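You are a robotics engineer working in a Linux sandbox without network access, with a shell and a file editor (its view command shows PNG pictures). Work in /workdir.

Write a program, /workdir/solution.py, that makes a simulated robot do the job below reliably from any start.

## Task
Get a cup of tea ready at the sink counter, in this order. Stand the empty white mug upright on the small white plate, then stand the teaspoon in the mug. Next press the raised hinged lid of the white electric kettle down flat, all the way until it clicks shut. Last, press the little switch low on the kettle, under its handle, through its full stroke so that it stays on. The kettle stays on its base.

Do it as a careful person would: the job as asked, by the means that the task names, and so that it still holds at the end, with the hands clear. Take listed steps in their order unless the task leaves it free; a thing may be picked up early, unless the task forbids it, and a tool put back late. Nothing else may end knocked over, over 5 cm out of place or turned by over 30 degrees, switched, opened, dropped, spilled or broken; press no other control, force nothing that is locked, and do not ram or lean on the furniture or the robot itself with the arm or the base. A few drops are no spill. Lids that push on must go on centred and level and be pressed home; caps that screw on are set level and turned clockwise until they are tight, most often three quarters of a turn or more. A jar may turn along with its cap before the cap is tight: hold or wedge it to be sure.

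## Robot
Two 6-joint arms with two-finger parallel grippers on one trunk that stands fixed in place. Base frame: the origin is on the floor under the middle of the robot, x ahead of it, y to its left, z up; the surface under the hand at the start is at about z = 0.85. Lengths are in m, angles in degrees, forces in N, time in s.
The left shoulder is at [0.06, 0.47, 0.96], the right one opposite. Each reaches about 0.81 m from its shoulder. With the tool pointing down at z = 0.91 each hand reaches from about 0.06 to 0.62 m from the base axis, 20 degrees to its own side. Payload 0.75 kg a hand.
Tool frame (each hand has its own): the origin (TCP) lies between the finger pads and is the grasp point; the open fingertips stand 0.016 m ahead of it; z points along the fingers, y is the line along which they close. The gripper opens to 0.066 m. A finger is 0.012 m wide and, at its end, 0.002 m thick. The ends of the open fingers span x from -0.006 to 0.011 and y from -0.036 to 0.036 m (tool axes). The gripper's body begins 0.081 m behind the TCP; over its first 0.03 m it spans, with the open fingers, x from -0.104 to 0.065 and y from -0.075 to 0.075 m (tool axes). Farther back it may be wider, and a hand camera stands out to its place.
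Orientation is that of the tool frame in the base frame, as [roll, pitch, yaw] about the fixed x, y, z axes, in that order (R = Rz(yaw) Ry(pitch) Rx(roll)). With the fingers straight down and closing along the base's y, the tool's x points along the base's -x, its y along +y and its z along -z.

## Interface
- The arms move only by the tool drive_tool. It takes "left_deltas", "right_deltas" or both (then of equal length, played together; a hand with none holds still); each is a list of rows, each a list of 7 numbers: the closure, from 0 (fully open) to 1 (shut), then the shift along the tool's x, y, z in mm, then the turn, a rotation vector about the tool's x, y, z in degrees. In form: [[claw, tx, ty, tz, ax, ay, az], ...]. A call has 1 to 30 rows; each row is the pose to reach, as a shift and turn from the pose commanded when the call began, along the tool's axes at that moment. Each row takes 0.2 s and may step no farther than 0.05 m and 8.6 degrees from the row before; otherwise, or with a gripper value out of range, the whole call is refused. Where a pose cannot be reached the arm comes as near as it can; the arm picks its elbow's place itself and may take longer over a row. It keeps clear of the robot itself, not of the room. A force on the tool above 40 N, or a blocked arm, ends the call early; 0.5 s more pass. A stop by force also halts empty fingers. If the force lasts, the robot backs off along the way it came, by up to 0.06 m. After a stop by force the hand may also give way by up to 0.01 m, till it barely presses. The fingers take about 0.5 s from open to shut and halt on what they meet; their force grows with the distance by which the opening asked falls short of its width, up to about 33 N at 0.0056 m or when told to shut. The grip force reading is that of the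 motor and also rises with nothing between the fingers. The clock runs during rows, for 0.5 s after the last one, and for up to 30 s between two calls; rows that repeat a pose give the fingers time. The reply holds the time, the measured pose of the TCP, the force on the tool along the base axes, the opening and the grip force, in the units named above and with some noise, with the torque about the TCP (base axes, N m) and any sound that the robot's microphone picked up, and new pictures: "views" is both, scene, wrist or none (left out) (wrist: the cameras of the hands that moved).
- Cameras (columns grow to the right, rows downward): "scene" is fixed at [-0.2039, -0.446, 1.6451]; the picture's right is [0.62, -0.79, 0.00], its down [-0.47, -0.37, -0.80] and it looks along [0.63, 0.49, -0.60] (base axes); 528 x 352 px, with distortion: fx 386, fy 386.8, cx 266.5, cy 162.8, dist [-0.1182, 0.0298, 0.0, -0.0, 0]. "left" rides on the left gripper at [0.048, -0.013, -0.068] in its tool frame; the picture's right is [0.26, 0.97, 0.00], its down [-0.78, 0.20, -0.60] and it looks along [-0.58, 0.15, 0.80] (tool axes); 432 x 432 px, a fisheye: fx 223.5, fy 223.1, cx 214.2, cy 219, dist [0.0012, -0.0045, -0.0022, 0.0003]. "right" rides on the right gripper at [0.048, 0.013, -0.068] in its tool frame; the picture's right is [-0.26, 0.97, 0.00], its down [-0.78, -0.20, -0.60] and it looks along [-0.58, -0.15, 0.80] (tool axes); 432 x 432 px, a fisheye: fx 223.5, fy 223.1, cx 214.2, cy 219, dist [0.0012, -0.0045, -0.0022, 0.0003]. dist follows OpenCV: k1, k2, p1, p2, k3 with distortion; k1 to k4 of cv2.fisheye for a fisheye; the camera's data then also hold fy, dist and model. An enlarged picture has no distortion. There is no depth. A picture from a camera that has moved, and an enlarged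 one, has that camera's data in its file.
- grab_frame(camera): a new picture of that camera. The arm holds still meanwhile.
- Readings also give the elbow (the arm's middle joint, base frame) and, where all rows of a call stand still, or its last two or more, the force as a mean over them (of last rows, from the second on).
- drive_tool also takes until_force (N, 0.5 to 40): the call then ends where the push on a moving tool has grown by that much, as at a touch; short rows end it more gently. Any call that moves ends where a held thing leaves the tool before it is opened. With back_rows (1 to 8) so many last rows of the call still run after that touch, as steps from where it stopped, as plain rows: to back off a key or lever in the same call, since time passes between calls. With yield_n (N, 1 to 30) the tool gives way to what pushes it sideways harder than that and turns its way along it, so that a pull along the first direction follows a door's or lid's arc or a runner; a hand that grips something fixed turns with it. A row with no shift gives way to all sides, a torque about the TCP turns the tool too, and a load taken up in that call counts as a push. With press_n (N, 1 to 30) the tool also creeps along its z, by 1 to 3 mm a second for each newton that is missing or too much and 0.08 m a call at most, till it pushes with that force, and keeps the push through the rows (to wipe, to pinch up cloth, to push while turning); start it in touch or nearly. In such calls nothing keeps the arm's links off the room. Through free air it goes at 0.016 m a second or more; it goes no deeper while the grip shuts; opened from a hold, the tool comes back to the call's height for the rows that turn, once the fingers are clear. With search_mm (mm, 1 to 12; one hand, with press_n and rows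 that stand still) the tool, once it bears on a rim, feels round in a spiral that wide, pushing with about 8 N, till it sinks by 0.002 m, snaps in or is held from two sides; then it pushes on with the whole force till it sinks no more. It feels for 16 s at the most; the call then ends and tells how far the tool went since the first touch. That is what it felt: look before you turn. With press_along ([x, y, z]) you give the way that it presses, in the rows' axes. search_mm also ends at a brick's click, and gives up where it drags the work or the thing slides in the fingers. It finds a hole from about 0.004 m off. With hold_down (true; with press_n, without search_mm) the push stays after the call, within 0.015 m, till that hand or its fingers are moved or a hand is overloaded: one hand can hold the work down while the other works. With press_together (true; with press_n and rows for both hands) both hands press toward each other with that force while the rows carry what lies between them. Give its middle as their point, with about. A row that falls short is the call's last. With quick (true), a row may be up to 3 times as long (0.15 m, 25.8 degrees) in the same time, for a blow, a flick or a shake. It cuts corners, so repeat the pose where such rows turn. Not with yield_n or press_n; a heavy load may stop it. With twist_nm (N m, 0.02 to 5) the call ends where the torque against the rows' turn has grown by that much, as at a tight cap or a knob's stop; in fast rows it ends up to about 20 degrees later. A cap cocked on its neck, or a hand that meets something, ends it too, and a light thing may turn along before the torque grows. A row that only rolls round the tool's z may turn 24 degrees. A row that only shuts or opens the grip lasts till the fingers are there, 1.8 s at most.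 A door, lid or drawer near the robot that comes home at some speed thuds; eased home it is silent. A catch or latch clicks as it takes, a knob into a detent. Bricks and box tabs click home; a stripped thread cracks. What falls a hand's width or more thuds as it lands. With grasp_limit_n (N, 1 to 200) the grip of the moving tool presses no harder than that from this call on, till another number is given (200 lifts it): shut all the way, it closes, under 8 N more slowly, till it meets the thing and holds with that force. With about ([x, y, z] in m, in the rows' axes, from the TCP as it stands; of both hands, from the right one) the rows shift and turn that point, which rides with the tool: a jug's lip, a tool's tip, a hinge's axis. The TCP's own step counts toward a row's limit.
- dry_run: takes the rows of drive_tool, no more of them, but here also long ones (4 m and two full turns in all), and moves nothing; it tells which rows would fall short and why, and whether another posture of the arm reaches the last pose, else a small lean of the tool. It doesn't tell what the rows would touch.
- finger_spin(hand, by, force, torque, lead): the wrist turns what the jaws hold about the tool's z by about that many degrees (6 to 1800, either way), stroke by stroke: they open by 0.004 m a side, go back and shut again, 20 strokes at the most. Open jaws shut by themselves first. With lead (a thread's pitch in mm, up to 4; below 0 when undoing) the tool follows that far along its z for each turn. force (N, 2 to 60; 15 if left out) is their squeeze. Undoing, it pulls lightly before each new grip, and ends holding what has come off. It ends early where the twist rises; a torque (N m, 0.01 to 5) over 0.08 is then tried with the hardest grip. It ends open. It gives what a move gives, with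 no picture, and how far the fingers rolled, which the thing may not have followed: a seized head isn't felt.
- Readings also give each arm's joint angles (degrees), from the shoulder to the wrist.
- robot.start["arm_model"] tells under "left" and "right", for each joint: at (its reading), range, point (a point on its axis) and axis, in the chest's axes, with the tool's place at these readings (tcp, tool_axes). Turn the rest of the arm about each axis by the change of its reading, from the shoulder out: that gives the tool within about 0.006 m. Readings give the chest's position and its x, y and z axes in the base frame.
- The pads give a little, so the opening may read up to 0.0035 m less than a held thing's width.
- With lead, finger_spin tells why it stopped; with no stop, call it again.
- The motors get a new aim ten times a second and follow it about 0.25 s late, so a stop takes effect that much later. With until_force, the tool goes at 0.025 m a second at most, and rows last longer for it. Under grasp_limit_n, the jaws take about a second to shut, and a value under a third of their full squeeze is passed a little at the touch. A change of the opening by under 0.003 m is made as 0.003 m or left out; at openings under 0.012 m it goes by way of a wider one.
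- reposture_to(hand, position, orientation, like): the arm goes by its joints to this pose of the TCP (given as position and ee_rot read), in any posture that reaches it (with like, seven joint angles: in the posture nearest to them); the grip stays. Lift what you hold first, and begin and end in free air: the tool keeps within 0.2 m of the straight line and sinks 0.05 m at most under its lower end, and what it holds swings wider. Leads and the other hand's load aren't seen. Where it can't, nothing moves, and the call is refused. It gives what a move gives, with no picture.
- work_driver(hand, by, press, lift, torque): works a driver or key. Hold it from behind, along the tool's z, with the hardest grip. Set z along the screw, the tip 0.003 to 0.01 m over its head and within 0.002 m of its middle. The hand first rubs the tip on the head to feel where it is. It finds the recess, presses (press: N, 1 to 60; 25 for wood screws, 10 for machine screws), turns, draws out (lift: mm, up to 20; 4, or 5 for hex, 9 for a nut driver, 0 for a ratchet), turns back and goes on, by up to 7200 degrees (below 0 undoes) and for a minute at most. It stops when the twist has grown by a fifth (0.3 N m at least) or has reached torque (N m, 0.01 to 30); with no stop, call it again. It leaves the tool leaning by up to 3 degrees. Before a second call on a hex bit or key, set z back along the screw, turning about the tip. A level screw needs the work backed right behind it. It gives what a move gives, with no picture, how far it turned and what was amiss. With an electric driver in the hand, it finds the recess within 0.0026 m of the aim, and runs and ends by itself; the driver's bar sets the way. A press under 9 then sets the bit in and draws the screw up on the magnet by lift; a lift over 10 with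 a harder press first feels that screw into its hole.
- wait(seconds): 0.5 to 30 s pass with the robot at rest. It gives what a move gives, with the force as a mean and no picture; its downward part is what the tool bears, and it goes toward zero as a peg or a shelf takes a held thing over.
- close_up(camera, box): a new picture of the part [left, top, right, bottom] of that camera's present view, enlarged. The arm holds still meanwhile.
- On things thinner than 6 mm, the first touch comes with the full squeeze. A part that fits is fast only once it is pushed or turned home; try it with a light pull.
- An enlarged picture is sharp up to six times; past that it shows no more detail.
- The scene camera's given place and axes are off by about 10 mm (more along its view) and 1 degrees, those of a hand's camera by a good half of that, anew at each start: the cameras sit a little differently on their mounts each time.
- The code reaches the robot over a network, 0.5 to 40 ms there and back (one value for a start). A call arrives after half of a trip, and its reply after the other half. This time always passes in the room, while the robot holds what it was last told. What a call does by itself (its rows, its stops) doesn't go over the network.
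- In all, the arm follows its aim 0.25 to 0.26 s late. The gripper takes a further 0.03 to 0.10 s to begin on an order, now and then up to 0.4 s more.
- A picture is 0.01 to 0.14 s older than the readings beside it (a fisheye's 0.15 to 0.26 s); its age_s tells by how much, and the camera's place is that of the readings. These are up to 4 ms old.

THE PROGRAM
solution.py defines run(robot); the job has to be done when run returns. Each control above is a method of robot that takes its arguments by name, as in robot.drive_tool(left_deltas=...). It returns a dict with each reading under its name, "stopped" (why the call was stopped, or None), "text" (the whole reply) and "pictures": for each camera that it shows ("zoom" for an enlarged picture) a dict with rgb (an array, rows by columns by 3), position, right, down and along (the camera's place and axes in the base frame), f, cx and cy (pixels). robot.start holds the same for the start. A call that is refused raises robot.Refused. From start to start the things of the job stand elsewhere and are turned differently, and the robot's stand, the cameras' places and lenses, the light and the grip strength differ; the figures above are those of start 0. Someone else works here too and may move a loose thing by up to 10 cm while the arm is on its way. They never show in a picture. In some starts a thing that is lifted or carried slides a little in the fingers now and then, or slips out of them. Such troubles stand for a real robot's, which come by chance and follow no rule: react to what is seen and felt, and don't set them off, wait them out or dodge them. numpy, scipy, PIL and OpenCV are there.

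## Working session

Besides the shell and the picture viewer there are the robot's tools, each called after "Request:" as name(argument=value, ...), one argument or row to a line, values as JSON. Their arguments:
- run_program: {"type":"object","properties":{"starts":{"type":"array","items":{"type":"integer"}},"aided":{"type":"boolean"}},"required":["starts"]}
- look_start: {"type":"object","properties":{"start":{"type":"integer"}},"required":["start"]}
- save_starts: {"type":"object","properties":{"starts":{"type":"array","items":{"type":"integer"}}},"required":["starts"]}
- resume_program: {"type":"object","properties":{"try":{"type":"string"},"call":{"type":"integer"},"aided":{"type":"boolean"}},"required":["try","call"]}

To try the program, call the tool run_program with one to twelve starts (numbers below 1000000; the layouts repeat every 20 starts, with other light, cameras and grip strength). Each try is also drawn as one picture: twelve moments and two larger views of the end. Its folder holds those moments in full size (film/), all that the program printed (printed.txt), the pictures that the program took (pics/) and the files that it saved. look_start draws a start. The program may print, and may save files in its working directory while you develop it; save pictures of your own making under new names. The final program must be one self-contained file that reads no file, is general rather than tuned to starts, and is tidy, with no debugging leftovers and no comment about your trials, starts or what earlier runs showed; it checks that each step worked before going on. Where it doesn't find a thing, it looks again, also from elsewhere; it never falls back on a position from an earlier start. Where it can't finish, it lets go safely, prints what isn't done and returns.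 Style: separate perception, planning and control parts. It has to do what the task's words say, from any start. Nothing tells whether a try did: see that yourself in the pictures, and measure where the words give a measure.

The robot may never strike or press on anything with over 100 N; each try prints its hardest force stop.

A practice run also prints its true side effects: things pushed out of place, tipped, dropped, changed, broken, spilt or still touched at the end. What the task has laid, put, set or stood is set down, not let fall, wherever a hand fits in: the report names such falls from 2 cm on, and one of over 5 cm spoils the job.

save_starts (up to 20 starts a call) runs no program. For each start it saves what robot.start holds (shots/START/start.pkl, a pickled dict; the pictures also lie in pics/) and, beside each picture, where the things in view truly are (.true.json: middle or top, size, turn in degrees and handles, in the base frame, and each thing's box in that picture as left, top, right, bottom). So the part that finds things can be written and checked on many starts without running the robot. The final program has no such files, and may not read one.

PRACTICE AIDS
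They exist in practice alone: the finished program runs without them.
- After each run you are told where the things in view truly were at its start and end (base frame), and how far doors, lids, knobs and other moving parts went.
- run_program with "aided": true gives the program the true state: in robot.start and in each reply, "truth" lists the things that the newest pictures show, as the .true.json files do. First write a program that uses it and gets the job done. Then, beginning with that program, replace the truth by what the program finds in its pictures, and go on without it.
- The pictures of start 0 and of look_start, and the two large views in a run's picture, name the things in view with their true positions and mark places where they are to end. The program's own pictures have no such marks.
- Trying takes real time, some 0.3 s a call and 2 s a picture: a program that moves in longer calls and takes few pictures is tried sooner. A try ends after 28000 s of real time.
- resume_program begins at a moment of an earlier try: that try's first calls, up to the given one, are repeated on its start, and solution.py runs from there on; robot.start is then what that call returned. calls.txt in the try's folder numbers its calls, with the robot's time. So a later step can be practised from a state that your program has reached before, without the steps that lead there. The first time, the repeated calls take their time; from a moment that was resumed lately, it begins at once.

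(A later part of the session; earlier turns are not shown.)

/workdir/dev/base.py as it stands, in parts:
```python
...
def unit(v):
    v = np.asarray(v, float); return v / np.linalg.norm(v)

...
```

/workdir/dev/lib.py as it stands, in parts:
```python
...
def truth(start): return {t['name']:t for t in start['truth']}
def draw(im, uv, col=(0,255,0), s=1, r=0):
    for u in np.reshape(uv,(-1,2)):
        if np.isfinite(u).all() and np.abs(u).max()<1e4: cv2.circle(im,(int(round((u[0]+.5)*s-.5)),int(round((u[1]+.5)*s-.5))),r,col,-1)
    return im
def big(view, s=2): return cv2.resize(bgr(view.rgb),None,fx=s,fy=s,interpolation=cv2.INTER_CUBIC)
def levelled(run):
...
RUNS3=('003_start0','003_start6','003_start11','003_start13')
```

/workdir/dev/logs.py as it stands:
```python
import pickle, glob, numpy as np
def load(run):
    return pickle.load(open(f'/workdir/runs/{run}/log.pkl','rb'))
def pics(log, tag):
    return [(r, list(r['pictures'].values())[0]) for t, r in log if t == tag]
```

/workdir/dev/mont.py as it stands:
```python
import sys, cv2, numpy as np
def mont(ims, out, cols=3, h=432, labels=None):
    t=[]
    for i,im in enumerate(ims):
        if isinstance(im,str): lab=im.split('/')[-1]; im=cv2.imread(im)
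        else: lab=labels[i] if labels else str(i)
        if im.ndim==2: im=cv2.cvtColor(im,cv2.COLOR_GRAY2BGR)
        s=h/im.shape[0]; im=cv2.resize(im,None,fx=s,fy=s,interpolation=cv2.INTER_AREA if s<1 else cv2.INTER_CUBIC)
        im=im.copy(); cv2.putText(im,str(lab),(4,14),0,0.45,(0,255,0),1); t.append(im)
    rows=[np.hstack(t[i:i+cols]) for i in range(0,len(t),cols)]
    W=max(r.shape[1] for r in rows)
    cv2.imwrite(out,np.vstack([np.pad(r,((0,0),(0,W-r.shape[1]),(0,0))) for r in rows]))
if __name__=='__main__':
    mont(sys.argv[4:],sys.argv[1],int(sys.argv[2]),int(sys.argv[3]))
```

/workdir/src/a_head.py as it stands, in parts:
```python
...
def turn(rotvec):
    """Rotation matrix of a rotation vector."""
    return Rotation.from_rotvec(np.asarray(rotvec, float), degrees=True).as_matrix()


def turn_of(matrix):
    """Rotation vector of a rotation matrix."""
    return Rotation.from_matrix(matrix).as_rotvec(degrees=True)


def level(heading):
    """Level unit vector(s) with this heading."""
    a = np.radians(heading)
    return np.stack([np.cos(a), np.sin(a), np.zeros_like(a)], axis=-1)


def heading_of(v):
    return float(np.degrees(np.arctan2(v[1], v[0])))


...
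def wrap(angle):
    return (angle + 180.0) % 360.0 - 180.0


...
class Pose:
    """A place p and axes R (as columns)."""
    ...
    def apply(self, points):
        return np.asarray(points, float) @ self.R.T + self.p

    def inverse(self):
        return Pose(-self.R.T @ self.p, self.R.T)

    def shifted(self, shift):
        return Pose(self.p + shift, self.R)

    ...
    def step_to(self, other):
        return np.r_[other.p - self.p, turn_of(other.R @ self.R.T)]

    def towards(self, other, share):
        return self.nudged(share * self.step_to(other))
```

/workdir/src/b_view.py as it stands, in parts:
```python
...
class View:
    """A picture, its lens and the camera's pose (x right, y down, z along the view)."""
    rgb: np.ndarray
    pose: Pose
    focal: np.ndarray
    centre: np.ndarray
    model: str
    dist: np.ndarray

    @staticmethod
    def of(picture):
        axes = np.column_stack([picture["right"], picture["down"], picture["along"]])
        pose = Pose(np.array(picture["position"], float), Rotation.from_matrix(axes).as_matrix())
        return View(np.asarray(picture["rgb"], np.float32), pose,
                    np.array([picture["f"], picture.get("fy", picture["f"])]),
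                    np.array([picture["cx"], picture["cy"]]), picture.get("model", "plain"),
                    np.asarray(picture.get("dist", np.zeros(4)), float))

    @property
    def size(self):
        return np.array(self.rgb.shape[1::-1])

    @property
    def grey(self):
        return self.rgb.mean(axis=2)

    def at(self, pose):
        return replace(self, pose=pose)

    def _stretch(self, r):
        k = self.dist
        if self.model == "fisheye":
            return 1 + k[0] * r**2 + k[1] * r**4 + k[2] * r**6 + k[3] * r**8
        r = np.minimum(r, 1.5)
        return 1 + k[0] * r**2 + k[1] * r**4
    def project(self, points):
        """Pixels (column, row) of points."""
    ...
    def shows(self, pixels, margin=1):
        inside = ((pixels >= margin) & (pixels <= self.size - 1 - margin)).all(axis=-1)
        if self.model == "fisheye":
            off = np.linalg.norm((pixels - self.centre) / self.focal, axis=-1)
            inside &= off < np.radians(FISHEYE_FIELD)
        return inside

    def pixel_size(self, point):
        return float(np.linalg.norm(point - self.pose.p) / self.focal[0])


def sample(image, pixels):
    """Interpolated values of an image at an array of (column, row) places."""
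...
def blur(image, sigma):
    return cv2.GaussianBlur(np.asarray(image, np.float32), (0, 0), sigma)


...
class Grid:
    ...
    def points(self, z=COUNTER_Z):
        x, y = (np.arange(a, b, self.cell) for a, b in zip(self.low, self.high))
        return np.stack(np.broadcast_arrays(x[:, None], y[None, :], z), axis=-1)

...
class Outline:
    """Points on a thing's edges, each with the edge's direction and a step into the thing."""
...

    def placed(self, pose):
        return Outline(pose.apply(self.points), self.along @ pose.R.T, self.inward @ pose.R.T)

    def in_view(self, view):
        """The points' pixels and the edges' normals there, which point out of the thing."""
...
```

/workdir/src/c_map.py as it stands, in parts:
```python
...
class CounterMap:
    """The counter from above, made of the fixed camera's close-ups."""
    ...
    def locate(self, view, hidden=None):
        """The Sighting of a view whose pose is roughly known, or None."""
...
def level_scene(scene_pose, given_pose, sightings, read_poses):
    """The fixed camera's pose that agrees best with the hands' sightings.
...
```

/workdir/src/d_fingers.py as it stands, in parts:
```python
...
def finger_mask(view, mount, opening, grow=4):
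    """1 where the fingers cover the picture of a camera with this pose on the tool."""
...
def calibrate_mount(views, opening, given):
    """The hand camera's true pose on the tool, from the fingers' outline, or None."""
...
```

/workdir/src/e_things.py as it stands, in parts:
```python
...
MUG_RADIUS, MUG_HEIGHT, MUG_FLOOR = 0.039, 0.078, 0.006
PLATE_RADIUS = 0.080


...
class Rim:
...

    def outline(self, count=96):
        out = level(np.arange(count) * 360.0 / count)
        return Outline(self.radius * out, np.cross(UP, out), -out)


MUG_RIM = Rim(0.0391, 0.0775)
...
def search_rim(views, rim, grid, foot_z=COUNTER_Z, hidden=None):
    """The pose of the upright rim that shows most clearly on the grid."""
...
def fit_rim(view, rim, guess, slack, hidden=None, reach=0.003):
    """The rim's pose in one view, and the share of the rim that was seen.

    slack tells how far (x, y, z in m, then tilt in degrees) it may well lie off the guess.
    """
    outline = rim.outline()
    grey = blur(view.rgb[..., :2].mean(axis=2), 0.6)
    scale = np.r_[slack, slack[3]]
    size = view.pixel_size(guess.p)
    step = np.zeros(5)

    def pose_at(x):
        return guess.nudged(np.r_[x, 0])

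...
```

View /workdir/view/a.png

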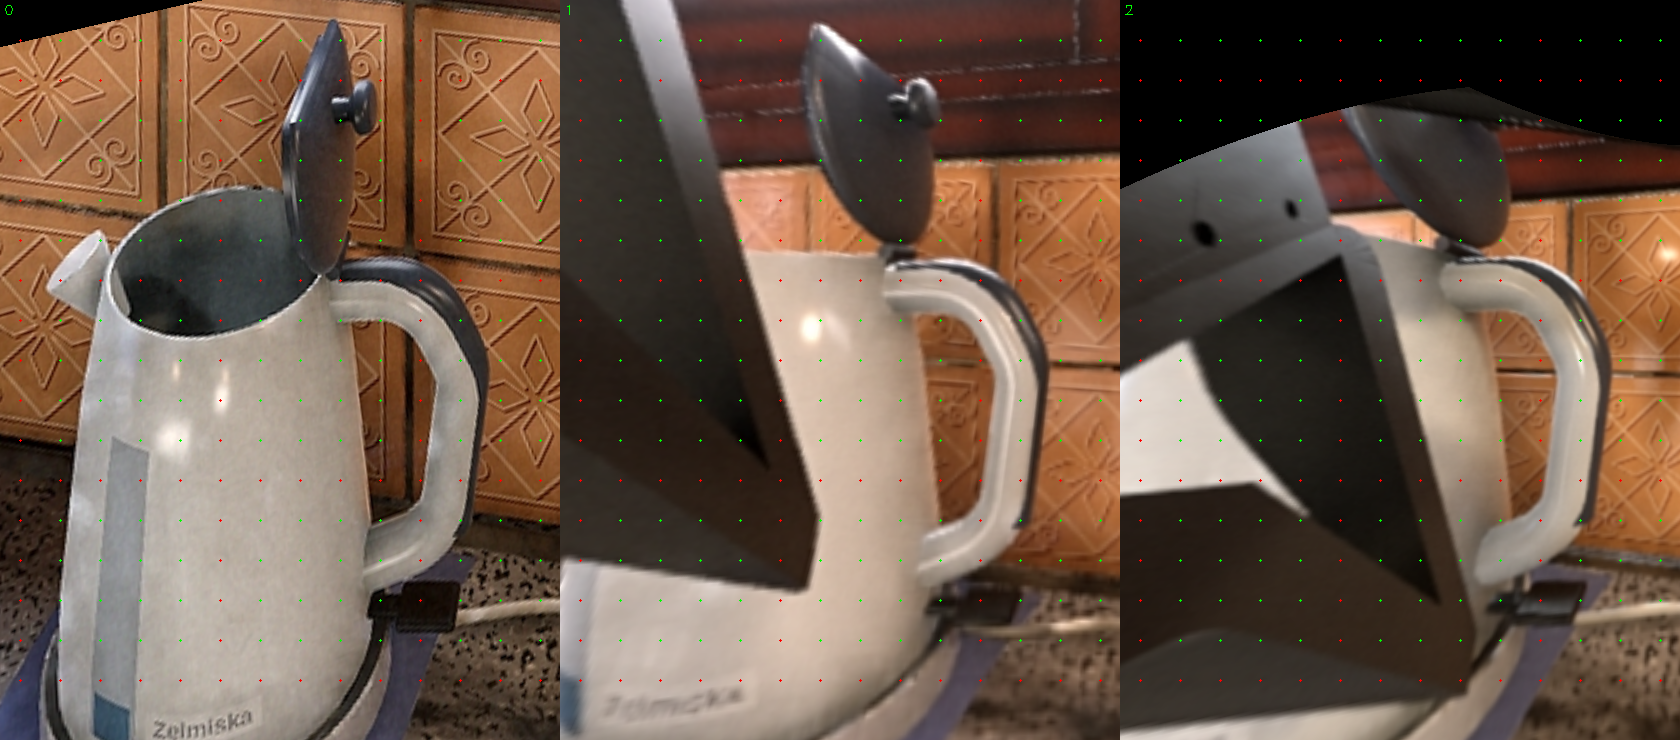

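```bash
cd /workdir
python3 - <<'EOF'
s=open('src/b_view.py').read()
s=s.replace('''    @staticmethod
    def join(parts):''','''    @staticmethod
    def circle(radius, height=0.0, count=96):
        out = level(np.arange(count) * 360.0 / count)
        return Outline(radius * out + height * UP, np.cross(UP, out), -out)

    @staticmethod
    def tube(path, radius, eye, count):
        """Both edges, seen from eye, of a tube along a path of (x, z) places."""
        path = np.insert(np.asarray(path, float), 1, 0.0, axis=1)
        length = np.r_[0, np.cumsum(np.linalg.norm(np.diff(path, axis=0), axis=1))]
        at = np.linspace(0, length[-1], count)
        middle = np.column_stack([np.interp(at, length, column) for column in path.T])
        along = unit(np.gradient(middle, axis=0))
        out = unit(np.cross(along, middle - eye))
        return Outline.join([Outline(middle + s * radius * out, along, -s * out) for s in (1, -1)])

    @staticmethod
    def join(parts):''')
s=s.replace('''    def placed(self, pose):''','''    def only(self, keep):
        return Outline(self.points[keep], self.along[keep], self.inward[keep])

    def placed(self, pose):''')
s+='''def contrast(image, view, outline, gap, hidden=None):
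    """How much higher the image is just inside than just outside each point of an outline."""
    pixels, normals = outline.in_view(view)
    step = normals * max(1.0, gap / view.pixel_size(outline.points[0]))
    usable = view.shows(pixels, 2)
    if hidden is not None:
        usable &= sample(hidden, pixels) < 0.5
    return usable * (sample(image, pixels - step) - sample(image, pixels + step))


def overlaps_body(points, eye, radii, heights):
    """Whether the line of sight to each point meets an upright round body at the origin."""
    z = np.linspace(heights[0], heights[-1], 24)
    axis = z[:, None] * UP - eye
    sight = unit(points - eye)
    rise = np.where(np.abs(sight[:, 2:]) < 0.05, 0.05, sight[:, 2:])
    cut = eye + sight[:, None] * (axis[:, 2] / rise)[..., None]
    radius = np.interp(z, heights, radii)
    through = np.linalg.norm(cut[..., :2], axis=-1) < radius
    nearest = eye + sight * (-(sight[:, :2] @ eye[:2]) / (sight[:, :2]**2).sum(axis=1))[:, None]
    beside = np.hypot(*nearest[:, :2].T) < np.interp(nearest[:, 2], heights, radii, 0, 0)
    return through.any(axis=1) | beside


'''
open('src/b_view.py','w').write(s)
s=open('src/e_things.py').read()
s=s.replace('''
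    def outline(self, count=96):
        out = level(np.arange(count) * 360.0 / count)
        return Outline(self.radius * out, np.cross(UP, out), -out)
''','').replace("outline = rim.outline()","outline = Outline.circle(rim.radius)")
s=s.replace('''PLATE_RADIUS = 0.080
''','''MUG_HANDLE = [(0.044, 0.066), (0.058, 0.066), (0.069, 0.058), (0.072, 0.044), (0.069, 0.031),
              (0.057, 0.023), (0.044, 0.021)]
PLATE_RADIUS = 0.080
''')
s+='''def handle_evidence(view, rim_pose, hidden=None):
    """How clearly the mug's handle shows at each heading, in steps of 5 degrees."""
    colour = np.log(view.rgb + 15)
    cream = blur(1.5 * colour[..., :2].mean(axis=2) - colour[..., 2], 0.7)
    evidence = []
    for heading in range(0, 360, 5):
        foot = Pose(rim_pose.p - MUG_RIM.height * UP, turn(heading * UP))
        eye = foot.inverse().apply(view.pose.p)
        edges = Outline.tube(MUG_HANDLE, 0.0055, eye, 16)
        free = ~overlaps_body(edges.points, eye, [0.043, 0.043], [0.0, MUG_HEIGHT])
        gain = contrast(cream, view, edges.placed(foot), 0.003, hidden)
        evidence.append((free * np.clip(gain / 0.15, -1, 1)).mean())
    return np.array(evidence)


'''
open('src/e_things.py','w').write(s)
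EOF
cat > src/f_kettle.py <<'EOF'
# ======================================================================================
# Perception: the kettle. Its frame stands under its middle, with x towards the handle.
# ======================================================================================

KETTLE_HEIGHTS = [0.024, 0.060, 0.110, 0.160, 0.210]
KETTLE_RADII = [0.0775, 0.0765, 0.0725, 0.0660, 0.0570]
KETTLE_BASE_RADIUS = 0.087
KETTLE_HANDLE = [(0.070, 0.195), (0.087, 0.196), (0.105, 0.185), (0.119, 0.152), (0.117, 0.120),
                 (0.111, 0.083), (0.096, 0.068), (0.084, 0.062)]
KETTLE_HANDLE_RADIUS = 0.0105
LID_HINGE = np.array([0.0592, 0.0, 0.215])
SWITCH_HINGE = np.array([0.0653, 0.0, 0.039])
SWITCH_STROKE = 14.0


def kettle_body_edges(eye):
    z = np.linspace(0.035, 0.20, 24)
    radius = np.interp(z, KETTLE_HEIGHTS, KETTLE_RADII)
    slope = np.gradient(radius, z)
    spread = np.degrees(np.arccos(np.clip(
        (radius + slope * (eye[2] - z)) / np.hypot(eye[0], eye[1]), -1, 1)))
    parts = []
    for side in (1, -1):
        out = level(heading_of(eye) + side * spread)
        parts.append(Outline(radius[:, None] * out + z[:, None] * UP,
                             slope[:, None] * out + UP, -out))
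    foot = Outline.circle(KETTLE_BASE_RADIUS, 0.002, 48)
    foot = foot.only(((foot.points - eye) * foot.inward).sum(axis=1) > 0)
    return Outline.join(parts + [foot])


def kettle_handle_edges(eye):
    edges = Outline.tube(KETTLE_HANDLE, KETTLE_HANDLE_RADIUS, eye, 24)
    return edges


EOF
cat > dev/t9.py <<'EOF'
from lib import *
ims=[]
for run in RUNS3:
    s,log,pose,tl,hv=levelled(run); T=truth(s)
    g=search_rim(tl,MUG_RIM,MAP_GRID)
    out=[]
    for v in (tl[2],hv[7][2],hv[10][2]):
        e=handle_evidence(v,g); out.append((int(wrap(5*e.argmax())),round(float(e.max()),2),round(float(np.sort(e)[-14]),2)))
    print(run,T['white mug']['yaw'],out)
for run,off in (('003_start0',[0.0025,-0.0005]),):
    s,log,pose,tl,hv=levelled(run)
    K=Pose(np.array([0.582+off[0],-0.074+off[1],0.85]),turn([0,0,-80]))
    for v,crop in ((View.of(pics(log,'kettle')[0][1]).at(pose),(30,330,130,380)),(hv[6][2],(20,220,170,340)),(hv[11][2],(110,360,180,370))):
        eye=K.inverse().apply(v.pose.p); S=4
        im=big(v,S)
        for o in (kettle_body_edges(eye),kettle_handle_edges(eye),Outline.circle(0.057,0.21,32),Outline.circle(0.087,0.024,32)): draw(im,v.project(K.apply(o.points)),s=S,r=2)
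        ims.append(im[crop[0]*S:crop[1]*S,crop[2]*S:crop[3]*S])
mont(ims,'/workdir/view/a.png',3,640)
EOF
cd dev; python3 t9.py
```

```text
003_start0 -60.0 [(-65, 0.94, 0.07), (-65, 0.51, 0.08), (-120, 0.21, 0.06)]
003_start6 -139.0 [(155, 0.23, 0.07), (-140, 0.84, 0.1), (-140, 0.97, 0.07)]
003_start11 -44.0 [(-45, 1.0, 0.12), (-45, 0.43, 0.07), (-170, 0.18, 0.08)]
003_start13 -79.0 [(-80, 0.28, 0.07), (-80, 0.42, 0.05), (90, 0.37, 0.1)]
```

View /workdir/view/a.png

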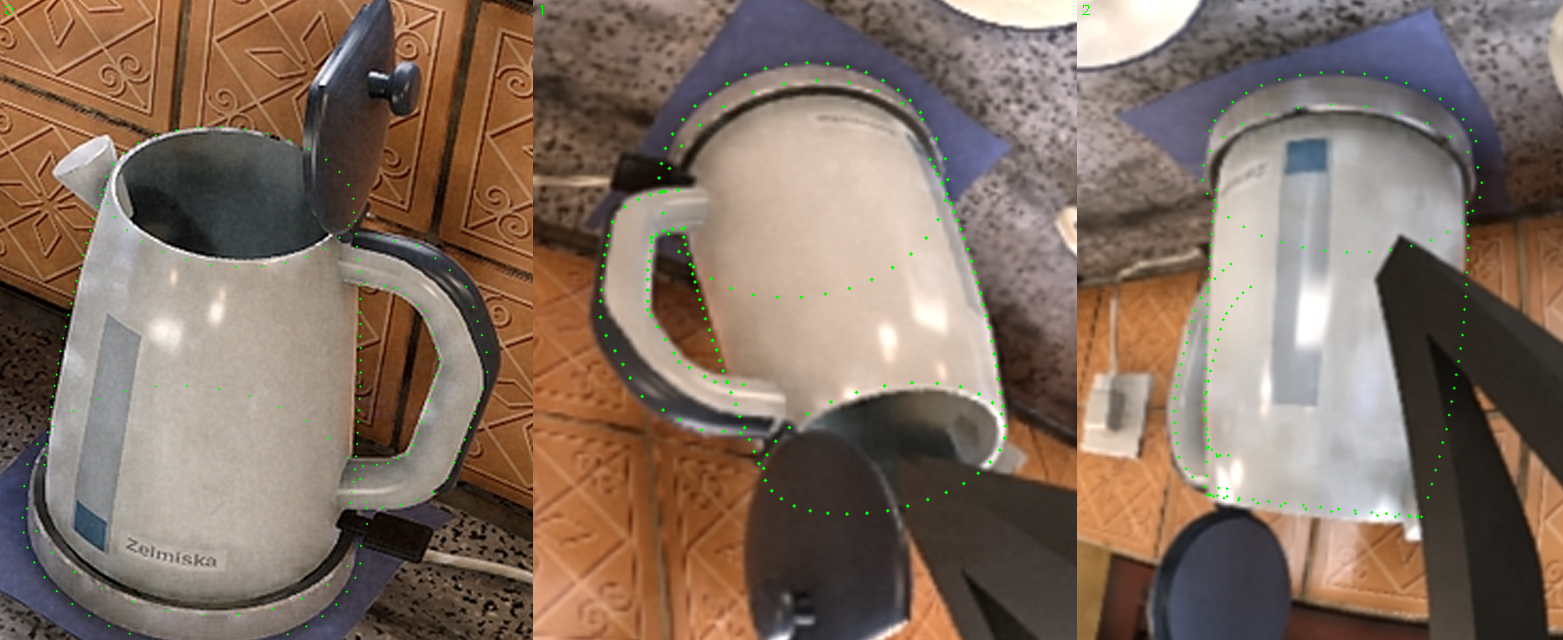

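```bash
cd /workdir; cat > src/m_kin.py <<'EOF'
# ======================================================================================
# Planning: the arm's kinematics
# ======================================================================================

SHOULDER = {"left": np.array([0.06, 0.47, 0.96]), "right": np.array([0.06, -0.47, 0.96])}
UPPER_ARM = np.array([0.06, 0.0, 0.30])
FOREARM, WRIST_TO_TCP = 0.30, 0.20
JOINT_LOW = np.array([-170.0, -100.0, 28.0, -168.0, 15.0, -170.0])
JOINT_HIGH = np.array([170.0, 66.0, 170.0, 168.0, 122.0, 170.0])


def euler(order, angles):
    return Rotation.from_euler(order, angles, degrees=True).as_matrix()


def arm_frames(side, q):
    """The elbow, the wrist and the tool's pose at joint angles q."""
    elbow = SHOULDER[side] + euler("ZY", q[:2]) @ UPPER_ARM
    forearm = euler("ZY", [q[0], q[1] + q[2]])
    wrist = elbow + FOREARM * forearm[:, 2]
    axes = forearm @ euler("ZYZ", q[3:])
    return elbow, wrist, Pose(wrist + WRIST_TO_TCP * axes[:, 2], axes)


def tool_pose(side, q):
    return arm_frames(side, q)[2]


def joints_for(side, pose):
    """Joint angles for a pose of the tool; the elbow is straight if that is too far."""
    wrist = pose.p - WRIST_TO_TCP * pose.R[:, 2] - SHOULDER[side]
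    upper = np.linalg.norm(UPPER_ARM)
    crank = np.arctan2(UPPER_ARM[0], UPPER_ARM[2])
    bend = np.arccos(np.clip((wrist @ wrist - upper**2 - FOREARM**2) / (2 * upper * FOREARM), -1, 1))
    lean = (np.arctan2(np.hypot(wrist[0], wrist[1]), wrist[2])
            - np.arctan2(FOREARM * np.sin(bend), upper + FOREARM * np.cos(bend)))
    q = [heading_of(wrist), np.degrees(lean - crank), np.degrees(bend + crank)]
    m = euler("ZY", [q[0], q[1] + q[2]]).T @ pose.R
    return np.r_[q, np.degrees([np.arctan2(m[1, 2], m[0, 2]), np.arccos(np.clip(m[2, 2], -1, 1)),
                                np.arctan2(m[2, 1], -m[2, 0])])]


def joint_room(q):
    """Degrees left to the nearest limit of a joint."""
    return float(np.minimum(q - JOINT_LOW, JOINT_HIGH - q).min())


def tilted(heading, tilt, roll=0.0):
    """Tool axes whose fingers point down, swung by tilt towards heading; unrolled, the
    hand's camera is on the side that faces away from the heading."""
    return euler("ZYZ", [heading, 180.0 - tilt, roll])


def tip_pose(tip, axes):
    """The tool's pose that has the middle of the fingertips at tip."""
    return Pose(tip - axes @ FINGERTIP, axes)


EOF
cat > src/p_arm.py <<'EOF'
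# ======================================================================================
# Control: one arm
# ======================================================================================

DEAD_BAND = np.array([0.17, 0.90, 0.40, 0.20, 0.25, 0.20])
ROWS_PER_CALL = 14


class Trouble(Exception):
    """A step did not work out."""


class Arm:
    """Moves a hand to true poses, allowing for its joints' offsets and friction."""

    def __init__(self, robot, side):
        self.robot, self.side = robot, side
        self.offset = np.zeros(6)
        self.lead = np.zeros(6)
        self.claw = 0.0
        self.reply = robot.start
        self.given_mount = self.read_pose.inverse() @ View.of(robot.start["pictures"][side]).pose
        self.mount = self.given_mount

    @property
    def read_pose(self):
        return Pose(np.array(self.reply[f"{self.side}_position"], float),
                    euler("xyz", self.reply[f"{self.side}_ee_rot"]))

    @property
    def joints(self):
        """The joint angles as read."""
        return joints_for(self.side, self.read_pose)

    @property
    def pose(self):
        return self.pose_at(self.joints)

    @property
    def opening(self):
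        return float(self.reply[f"{self.side}_gripper_width"])

    @property
    def force(self):
        return np.array(self.reply[f"{self.side}_wrist_force"], float)

    def pose_at(self, joints):
        return tool_pose(self.side, joints + self.offset)

    def joints_at(self, pose):
        return wrap(joints_for(self.side, pose) - self.offset)

    def is_truly_at(self, pose):
        self.offset = wrap(joints_for(self.side, pose) - self.joints)

    def _drive(self, path, hold, **options):
        """One call along joint angles; each joint's command leads it by its dead band."""
        previous, lead = self.joints, self.lead
        origin = tool_pose(self.side, previous + lead).inverse()
        rows = []
        for joints in path:
            change = joints - previous
            lead = np.where(np.abs(change) > 0.04, DEAD_BAND * np.sign(change), lead)
            previous = np.where(np.abs(change) > 0.04, joints, previous)
            step = origin @ tool_pose(self.side, joints + lead)
            rows.append([self.claw, *(1000 * step.p), *turn_of(step.R)])
        rows = np.array(rows + rows[-1:] * hold).tolist()
        self.reply = self.robot.drive_tool(**{f"{self.side}_deltas": rows}, views="none", **options)
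        self.lead = np.clip(path[-1] + lead - self.joints, -DEAD_BAND, DEAD_BAND)
        if self.reply["stopped"]:
            self.lead = np.zeros(6)
        return self.reply["stopped"]

    def follow(self, path, **options):
        """Runs along joint angles, a row each; tells why it stopped short, or None."""
        for first in range(0, len(path), ROWS_PER_CALL):
            last = first + ROWS_PER_CALL >= len(path)
            stopped = self._drive(path[first:first + ROWS_PER_CALL], int(last), **options)
            if stopped:
                return stopped
        return None

    def swing(self, joints, pace=1.0):
        """Moves all joints evenly to these angles."""
        start = self.joints
        poses = [tool_pose(self.side, q) for q in np.linspace(start, joints, 25)]
        steps = np.array([a.step_to(b) for a, b in zip(poses, poses[1:])])
        rows = 24 * max(np.linalg.norm(steps[:, :3], axis=1).max() / 0.028,
                        np.linalg.norm(steps[:, 3:], axis=1).max() / 5.5,
                        np.abs(joints - start).max() / 24 / 10) / pace
        return self.follow(np.linspace(start, joints, int(rows) + 2)[1:])

    def glide(self, poses, stride=0.015, **options):
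        """Moves the tool along straight lines through these poses, stride in each row."""
        path = []
        for a, b in zip([self.pose] + poses, poses):
            step = a.step_to(b)
            rows = int(max(np.linalg.norm(step[:3]) / stride, np.linalg.norm(step[3:]) / 4.0)) + 1
            path += [self.joints_at(a.towards(b, k / rows)) for k in range(1, rows + 1)]
        return self.follow(path, **options)

    def settle(self, pose, tolerance=0.0012, tries=8):
        """Corrects the pose until the readings show it reached; tells the distance left."""
        for _ in range(tries):
            left = self.pose.step_to(pose)
            if np.linalg.norm(left[:3]) < tolerance and np.linalg.norm(left[3:]) < 1.0:
                break
            if self.glide([pose]):
                break
        return float(np.linalg.norm(self.pose.p - pose.p))

    def hold(self, rows=2, **options):
        self.reply = self.robot.drive_tool(**{f"{self.side}_deltas": [[self.claw] + [0.0] * 6] * rows},
                                           views="none", **options)

    def open_to(self, opening, **options):
        self.claw = float(np.clip(1 - opening / FULL_OPENING, 0, 1))
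        self.hold(4, **options)

    def picture(self):
        """The hand camera's view, placed by the arm's present estimate."""
        self.hold(1)
        picture = self.robot.grab_frame(camera=self.side)["pictures"][self.side]
        return View.of(picture).at(self.pose @ self.mount)


EOF
cat > dev/rec.py <<'EOF'
# ---- dev recorder (not part of the final program)
import pickle as _pk, traceback as _tb, builtins as _bi
class _Rec:
    def __init__(s, robot): s._r = robot; s.start = robot.start; s.Refused = robot.Refused; s.log = []
    def __getattr__(s, name):
        f = getattr(s._r, name)
        def g(**kw):
            rep = f(**kw); s.log.append((name, kw, rep)); return rep
        return g
_LOG = []
def note(*a):
    _LOG.append('[%d] ' % len(_REC.log) + ' '.join(str(np.round(x, 4).tolist()) if isinstance(x, (np.ndarray, float, np.floating)) else str(x) for x in a))
def keep(name, *a):
    _KEEP.append((name, len(_REC.log), [(x.p, x.R) if isinstance(x, Pose) else x for x in a]))
_KEEP = []
_run = run
def run(robot):
    global _REC
    _REC = _Rec(robot); del _LOG[:]; del _KEEP[:]
    try: _run(_REC)
    except Exception: print(_tb.format_exc()[-900:])
    finally:
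        open('notes.txt', 'w').write('\n'.join(_LOG) + '\n')
        _pk.dump((robot.start, _REC.log, _KEEP), open('rec.pkl', 'wb'))
EOF
cat > dev/e4.py <<'EOF'
def zoom_scene(robot, scene, points):
    px = scene.project(points); lo = np.maximum(px.min(0), 0); hi = np.minimum(px.max(0), scene.size)
    return View.of(robot.close_up(camera='scene', box=[int(v) for v in (*lo, *hi)])['pictures']['zoom']).at(scene.pose)
def setup(robot, first):
    A = {s: Arm(robot, s) for s in ('left', 'right')}
    scene = View.of(robot.start['pictures']['scene']); given = scene.pose
    r = A['right']; home = r.joints
    r.swing(np.array([-92, -15, 87, 0, 108, 0.])); r.swing(np.array([-93, 29, 60, 0, 82, 0.]))
    tiles = [zoom_scene(robot, scene, np.array([[0.45 + a, y + b, 0.85] for a in (-.17, .17) for b in (-.14, .14)])) for y in (-0.3, -0.05, 0.2)]
    r.swing(np.array([-92, -15, 87, 0, 108, 0.])); r.swing(home)
    a = A[first]
    a.swing(a.joints_at(Pose(np.array([0.40, -0.30 if first == 'right' else 0.15, 1.03]), tilted(25 if first == 'right' else -45, 0))))
    v = a.picture(); a.mount = calibrate_mount([v], a.opening, a.given_mount); v = v.at(a.pose @ a.mount)
    use = [View.of(robot.start['pictures']['right']), v]; pose = given
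    for it in range(2):
        M = CounterMap([t.at(pose) for t in tiles]); pose = level_scene(pose, given, [M.locate(x) for x in use], [x.pose for x in use])
    tiles = [t.at(pose) for t in tiles]
    keep('scene', pose); keep('mount', first, a.mount)
    return A, scene.at(pose), tiles, CounterMap(tiles)
def sight(a, M):
    v = a.picture(); before = a.pose
    S = M.locate(v, finger_mask(v, a.mount, a.opening))
    if S is None: note('no sighting'); keep('view', a.side, v.pose, a.opening); return v
    a.is_truly_at(S.view.pose @ a.mount.inverse()); keep('view', a.side, S.view.pose, a.opening)
    note('sight', len(S.points), np.round(before.step_to(a.pose) * [1000, 1000, 1000, 1, 1, 1], 1), 'dq', np.round(a.offset, 1))
    return S.view
def sounds(a):
    return [l for l in a.reply['text'].split('\n') if not l.startswith(('left', 'right', 'chest', 'time'))]
EOF
cat > dev/e4b.py <<'EOF'
def run(robot):
    T = {t['name']: t for t in robot.start['truth']}
    A, scene, tiles, M = setup(robot, 'right'); a = A['right']
    v = sight(a, M)
    plate = search_rim(tiles, PLATE_RIM, MAP_GRID); plate, _ = fit_rim(tiles[1], PLATE_RIM, plate, [0.005, 0.005, 0.001, 2])
    off = (plate.p - T['small enamel plate']['centre']) * [1, 1, 0]; note('off', off)
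    K = Pose(np.array(T['kettle lid']['pivot']) + off - turn([0, 0, -80]) @ LID_HINGE, turn([0, 0, -80])); keep('kettle', K)
    box = K.apply([[x, y, z] for x in (-.09, .14) for y in (-.09, .09) for z in (0, .33)])
    zoom_scene(robot, scene, box)
    a.swing(a.joints_at(Pose(np.array([0.45, -0.27, 1.10]), tilted(35, 15)))); sight(a, M)
    a.open_to(0)
    def lid_tip(angle, above=0.0):
        return K.apply(LID_HINGE + turn([0, angle, 0]) @ [-0.085, -0.022, 0.004 + above])
    def lid_pose(angle, above=0.0): return tip_pose(lid_tip(angle, above), tilted(55, 48 + 10 * angle / 82))
    def state(tag, target):
        tip = K.inverse().apply(a.pose.apply(FINGERTIP))
        note(tag, 'tip', np.round(1000 * tip, 1), 'err', np.round(1000 * (a.pose.p - target.p), 1), 'F', a.force, a.reply['stopped'], sounds(a))
    start = lid_pose(82, 0.04)
    a.swing(a.joints_at(start.shifted([-0.04, -0.02, 0]))); a.glide([start]); sight(a, M); a.settle(start); state('start', start)
    for ang in (85, 70, 55, 40, 25, 12, 6, 3, 0, -3, -6, -9, -12, -15):
        a.glide([lid_pose(ang)], 0.008); state('lid %d' % ang, lid_pose(ang))
        if ang in (55, 12, 3): zoom_scene(robot, scene, box)
        if any('click' in s for s in sounds(a)): break
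    a.glide([lid_pose(0, 0.05)]); state('up', lid_pose(0, 0.05))
    back = Pose(np.array([0.45, -0.28, 1.10]), tilted(40, 35))
    a.glide([back]); zoom_scene(robot, scene, box); sight(a, M)
    axes = tilted(53, 58)
    def sw(z, back=0.0): return tip_pose(K.apply([0.112, -0.004, z + 0.0043]) - back * level(53.0) + back * 0.6 * UP, axes)
    a.swing(a.joints_at(sw(0.05, 0.09))); sight(a, M); note('q', np.round(a.joints), a.reply['right_joint angles'])
    a.glide([sw(0.05, 0.035)]); sight(a, M); a.settle(sw(0.05, 0.035)); state('pre', sw(0.05, 0.035))
    a.glide([sw(0.049)], 0.006); a.settle(sw(0.049)); state('over', sw(0.049)); sight(a, M); zoom_scene(robot, scene, box)
    for z in np.arange(0.045, 0.02, -0.003):
        a.glide([sw(z)], 0.004); state('sw %.3f' % z, sw(z))
        if any('click' in s for s in sounds(a)): break
    sight(a, M)
    a.glide([sw(0.047), sw(0.05, 0.09)], 0.01); a.open_to(0.066); sight(a, M)
    a.swing(a.joints_at(back)); sight(a, M); a.swing(np.array([-20, -15, 87, 0, 108, 0.])); zoom_scene(robot, scene, box)
    robot.wait(seconds=20)
EOF
cat src/*.py dev/e4.py dev/e4b.py dev/rec.py > solution.py; python3 -c "
import sys; sys.path.insert(0,'dev')
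from lib import *
import base
print(tilted(30,20)-base.tilted(30,20)); q=np.array([20,10,80,30,50,-100.]); print(joints_for('right',tool_pose('right',q)))
K=Pose(np.array([0.582,-0.074,0.85]),turn([0,0,-80]))
for b in (0,0.035,0.09): print(joints_for('right',tip_pose(K.apply([0.112,-0.004,0.05])-b*level(53.)+b*.6*UP,tilted(53,58))))
for an in (100,82,40,0): print(joints_for('right',tip_pose(K.apply(LID_HINGE+turn([0,an,0])@[-0.085,-0.022,0.004]),tilted(55,48+10*an/82))))
"
```

```text
[[ 0.  0.  0.]
 [ 0. -0.  0.]
 [-0.  0.  0.]]
[  20.   10.   80.   30.   50. -100.]
[  18.206   30.452   93.813   84.589   29.084 -104.029]
[  15.502   23.842  100.642   83.823   31.282 -104.908]
[  10.465   13.809  109.264   79.81    35.627 -103.458]
[ 21.93   16.176  68.293  39.973  47.479 -47.469]
[ 25.551  18.737  62.791  33.375  49.282 -39.912]
[ 32.551  25.334  54.659  22.855  51.622 -28.665]
[ 35.467  29.409  55.641  18.867  50.207 -25.692]
```

Request:
run_program(
  starts=[0],
  aided=true,
)

```text
start 0: the program ran to its end; ended at 123 s after 89 calls; force stops 0; side effects: none; picture: runs/005_start0/film.png
truly, at the start (base frame, m): white mug middle [0.47, 0.12, 0.889], turned -60.0 degrees; small enamel plate middle [0.354, -0.099, 0.86], turned -104.0 degrees; teaspoon middle [0.464, -0.325, 0.853], turned 132.0 degrees; grounds mug top [0.461, 0.136, 0.856], turned -60.0 degrees; kettle lid middle [0.593, -0.125, 1.119], turned to 82.0 degrees (shut 0.0, open 82.0); kettle switch middle [0.602, -0.177, 0.889], turned to 0.0 degrees (shut 0.0, open 14.0); water jug middle [0.416, -0.6, 0.925], turned 0.0 degrees; sponge middle [0.281, -0.379, 0.87]; sink tap middle [0.603, 0.46, 1.053], turned to 0.0 degrees (shut 0.0, open 120.0); immersion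 heater middle [0.448, -0.48, 0.867], turned 180.0 degrees; coffee bean jar lid middle [0.26, -0.76, 0.964], turned -90.0 degrees; coffee bean jar middle [0.26, -0.76, 0.909], turned -90.0 degrees; sink blind winder middle [0.652, -0.426, 1.344], turned to 0.0 degrees (shut 0.0, open 1440.0); immersion heater plug middle [0.688, -0.55, 1.0], turned -90.0 degrees; kettle base plug middle [0.688, -0.36, 1.0], turned -90.0 degrees; immersion heater switch middle [0.67, -0.66, 0.993], turned to -0.0 degrees (shut 0.0, open 55.0)
truly, at the end (base frame, m): white mug middle [0.47, 0.12, 0.889], turned -60.0 degrees; small enamel plate middle [0.354, -0.099, 0.86], turned -104.0 degrees; teaspoon middle [0.464, -0.325, 0.853], turned 132.0 degrees; grounds mug top [0.461, 0.136, 0.856], turned -60.0 degrees; kettle lid middle [0.587, -0.072, 1.065], turned to -0.0 degrees (shut 0.0, open 82.0); kettle switch middle [0.611, -0.167, 0.879], turned to 14.0 degrees (shut 0.0, open 14.0); water jug middle [0.416, -0.6, 0.925], turned 0.0 degrees; coffee bean jar lid middle [0.26, -0.76, 0.964], turned -90.0 degrees; sink tap middle [0.603, 0.46, 1.053], turned to 0.0 degrees (shut 0.0, open 120.0); coffee bean jar middle [0.26, -0.76, 0.909], turned -90.0 degrees; immersion heater middle [0.448, -0.48, 0.867], turned 180.0 degrees; sponge middle [0.281, -0.379, 0.87]; ground coffee jar lid middle [0.25, -0.87, 0.934], turned -90.0 degrees; immersion heater plug middle [0.688, -0.55, 1.0], turned -90.0 degrees; ground coffee jar middle [0.25, -0.87, 0.894], turned -90.0 degrees; immersion heater switch middle [0.67, -0.66, 0.993], turned to -0.0 degrees (shut 0.0, open 55.0)
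truly, parts that move: kettle lid turns from 0 (shut) to 82 (open) degrees: 82 at the start, -0 to 82 on the way, -0 at the end; kettle switch turns from 0 (shut) to 14 (open) degrees: 0 at the start, 0 to 14 on the way, 14 at the end; sink tap turns from 0 (shut) to 120 (open) degrees: 0 at the start, 0 to 0 on the way, 0 at the end; sink blind winder turns from 0 (shut) to 1440 (open) degrees: 0 at the start, 0 to 0 on the way, 0 at the end; immersion heater switch turns from 0 (shut) to 55 (open) degrees: -0 at the start, -0 to -0 on the way, -0 at the end
```

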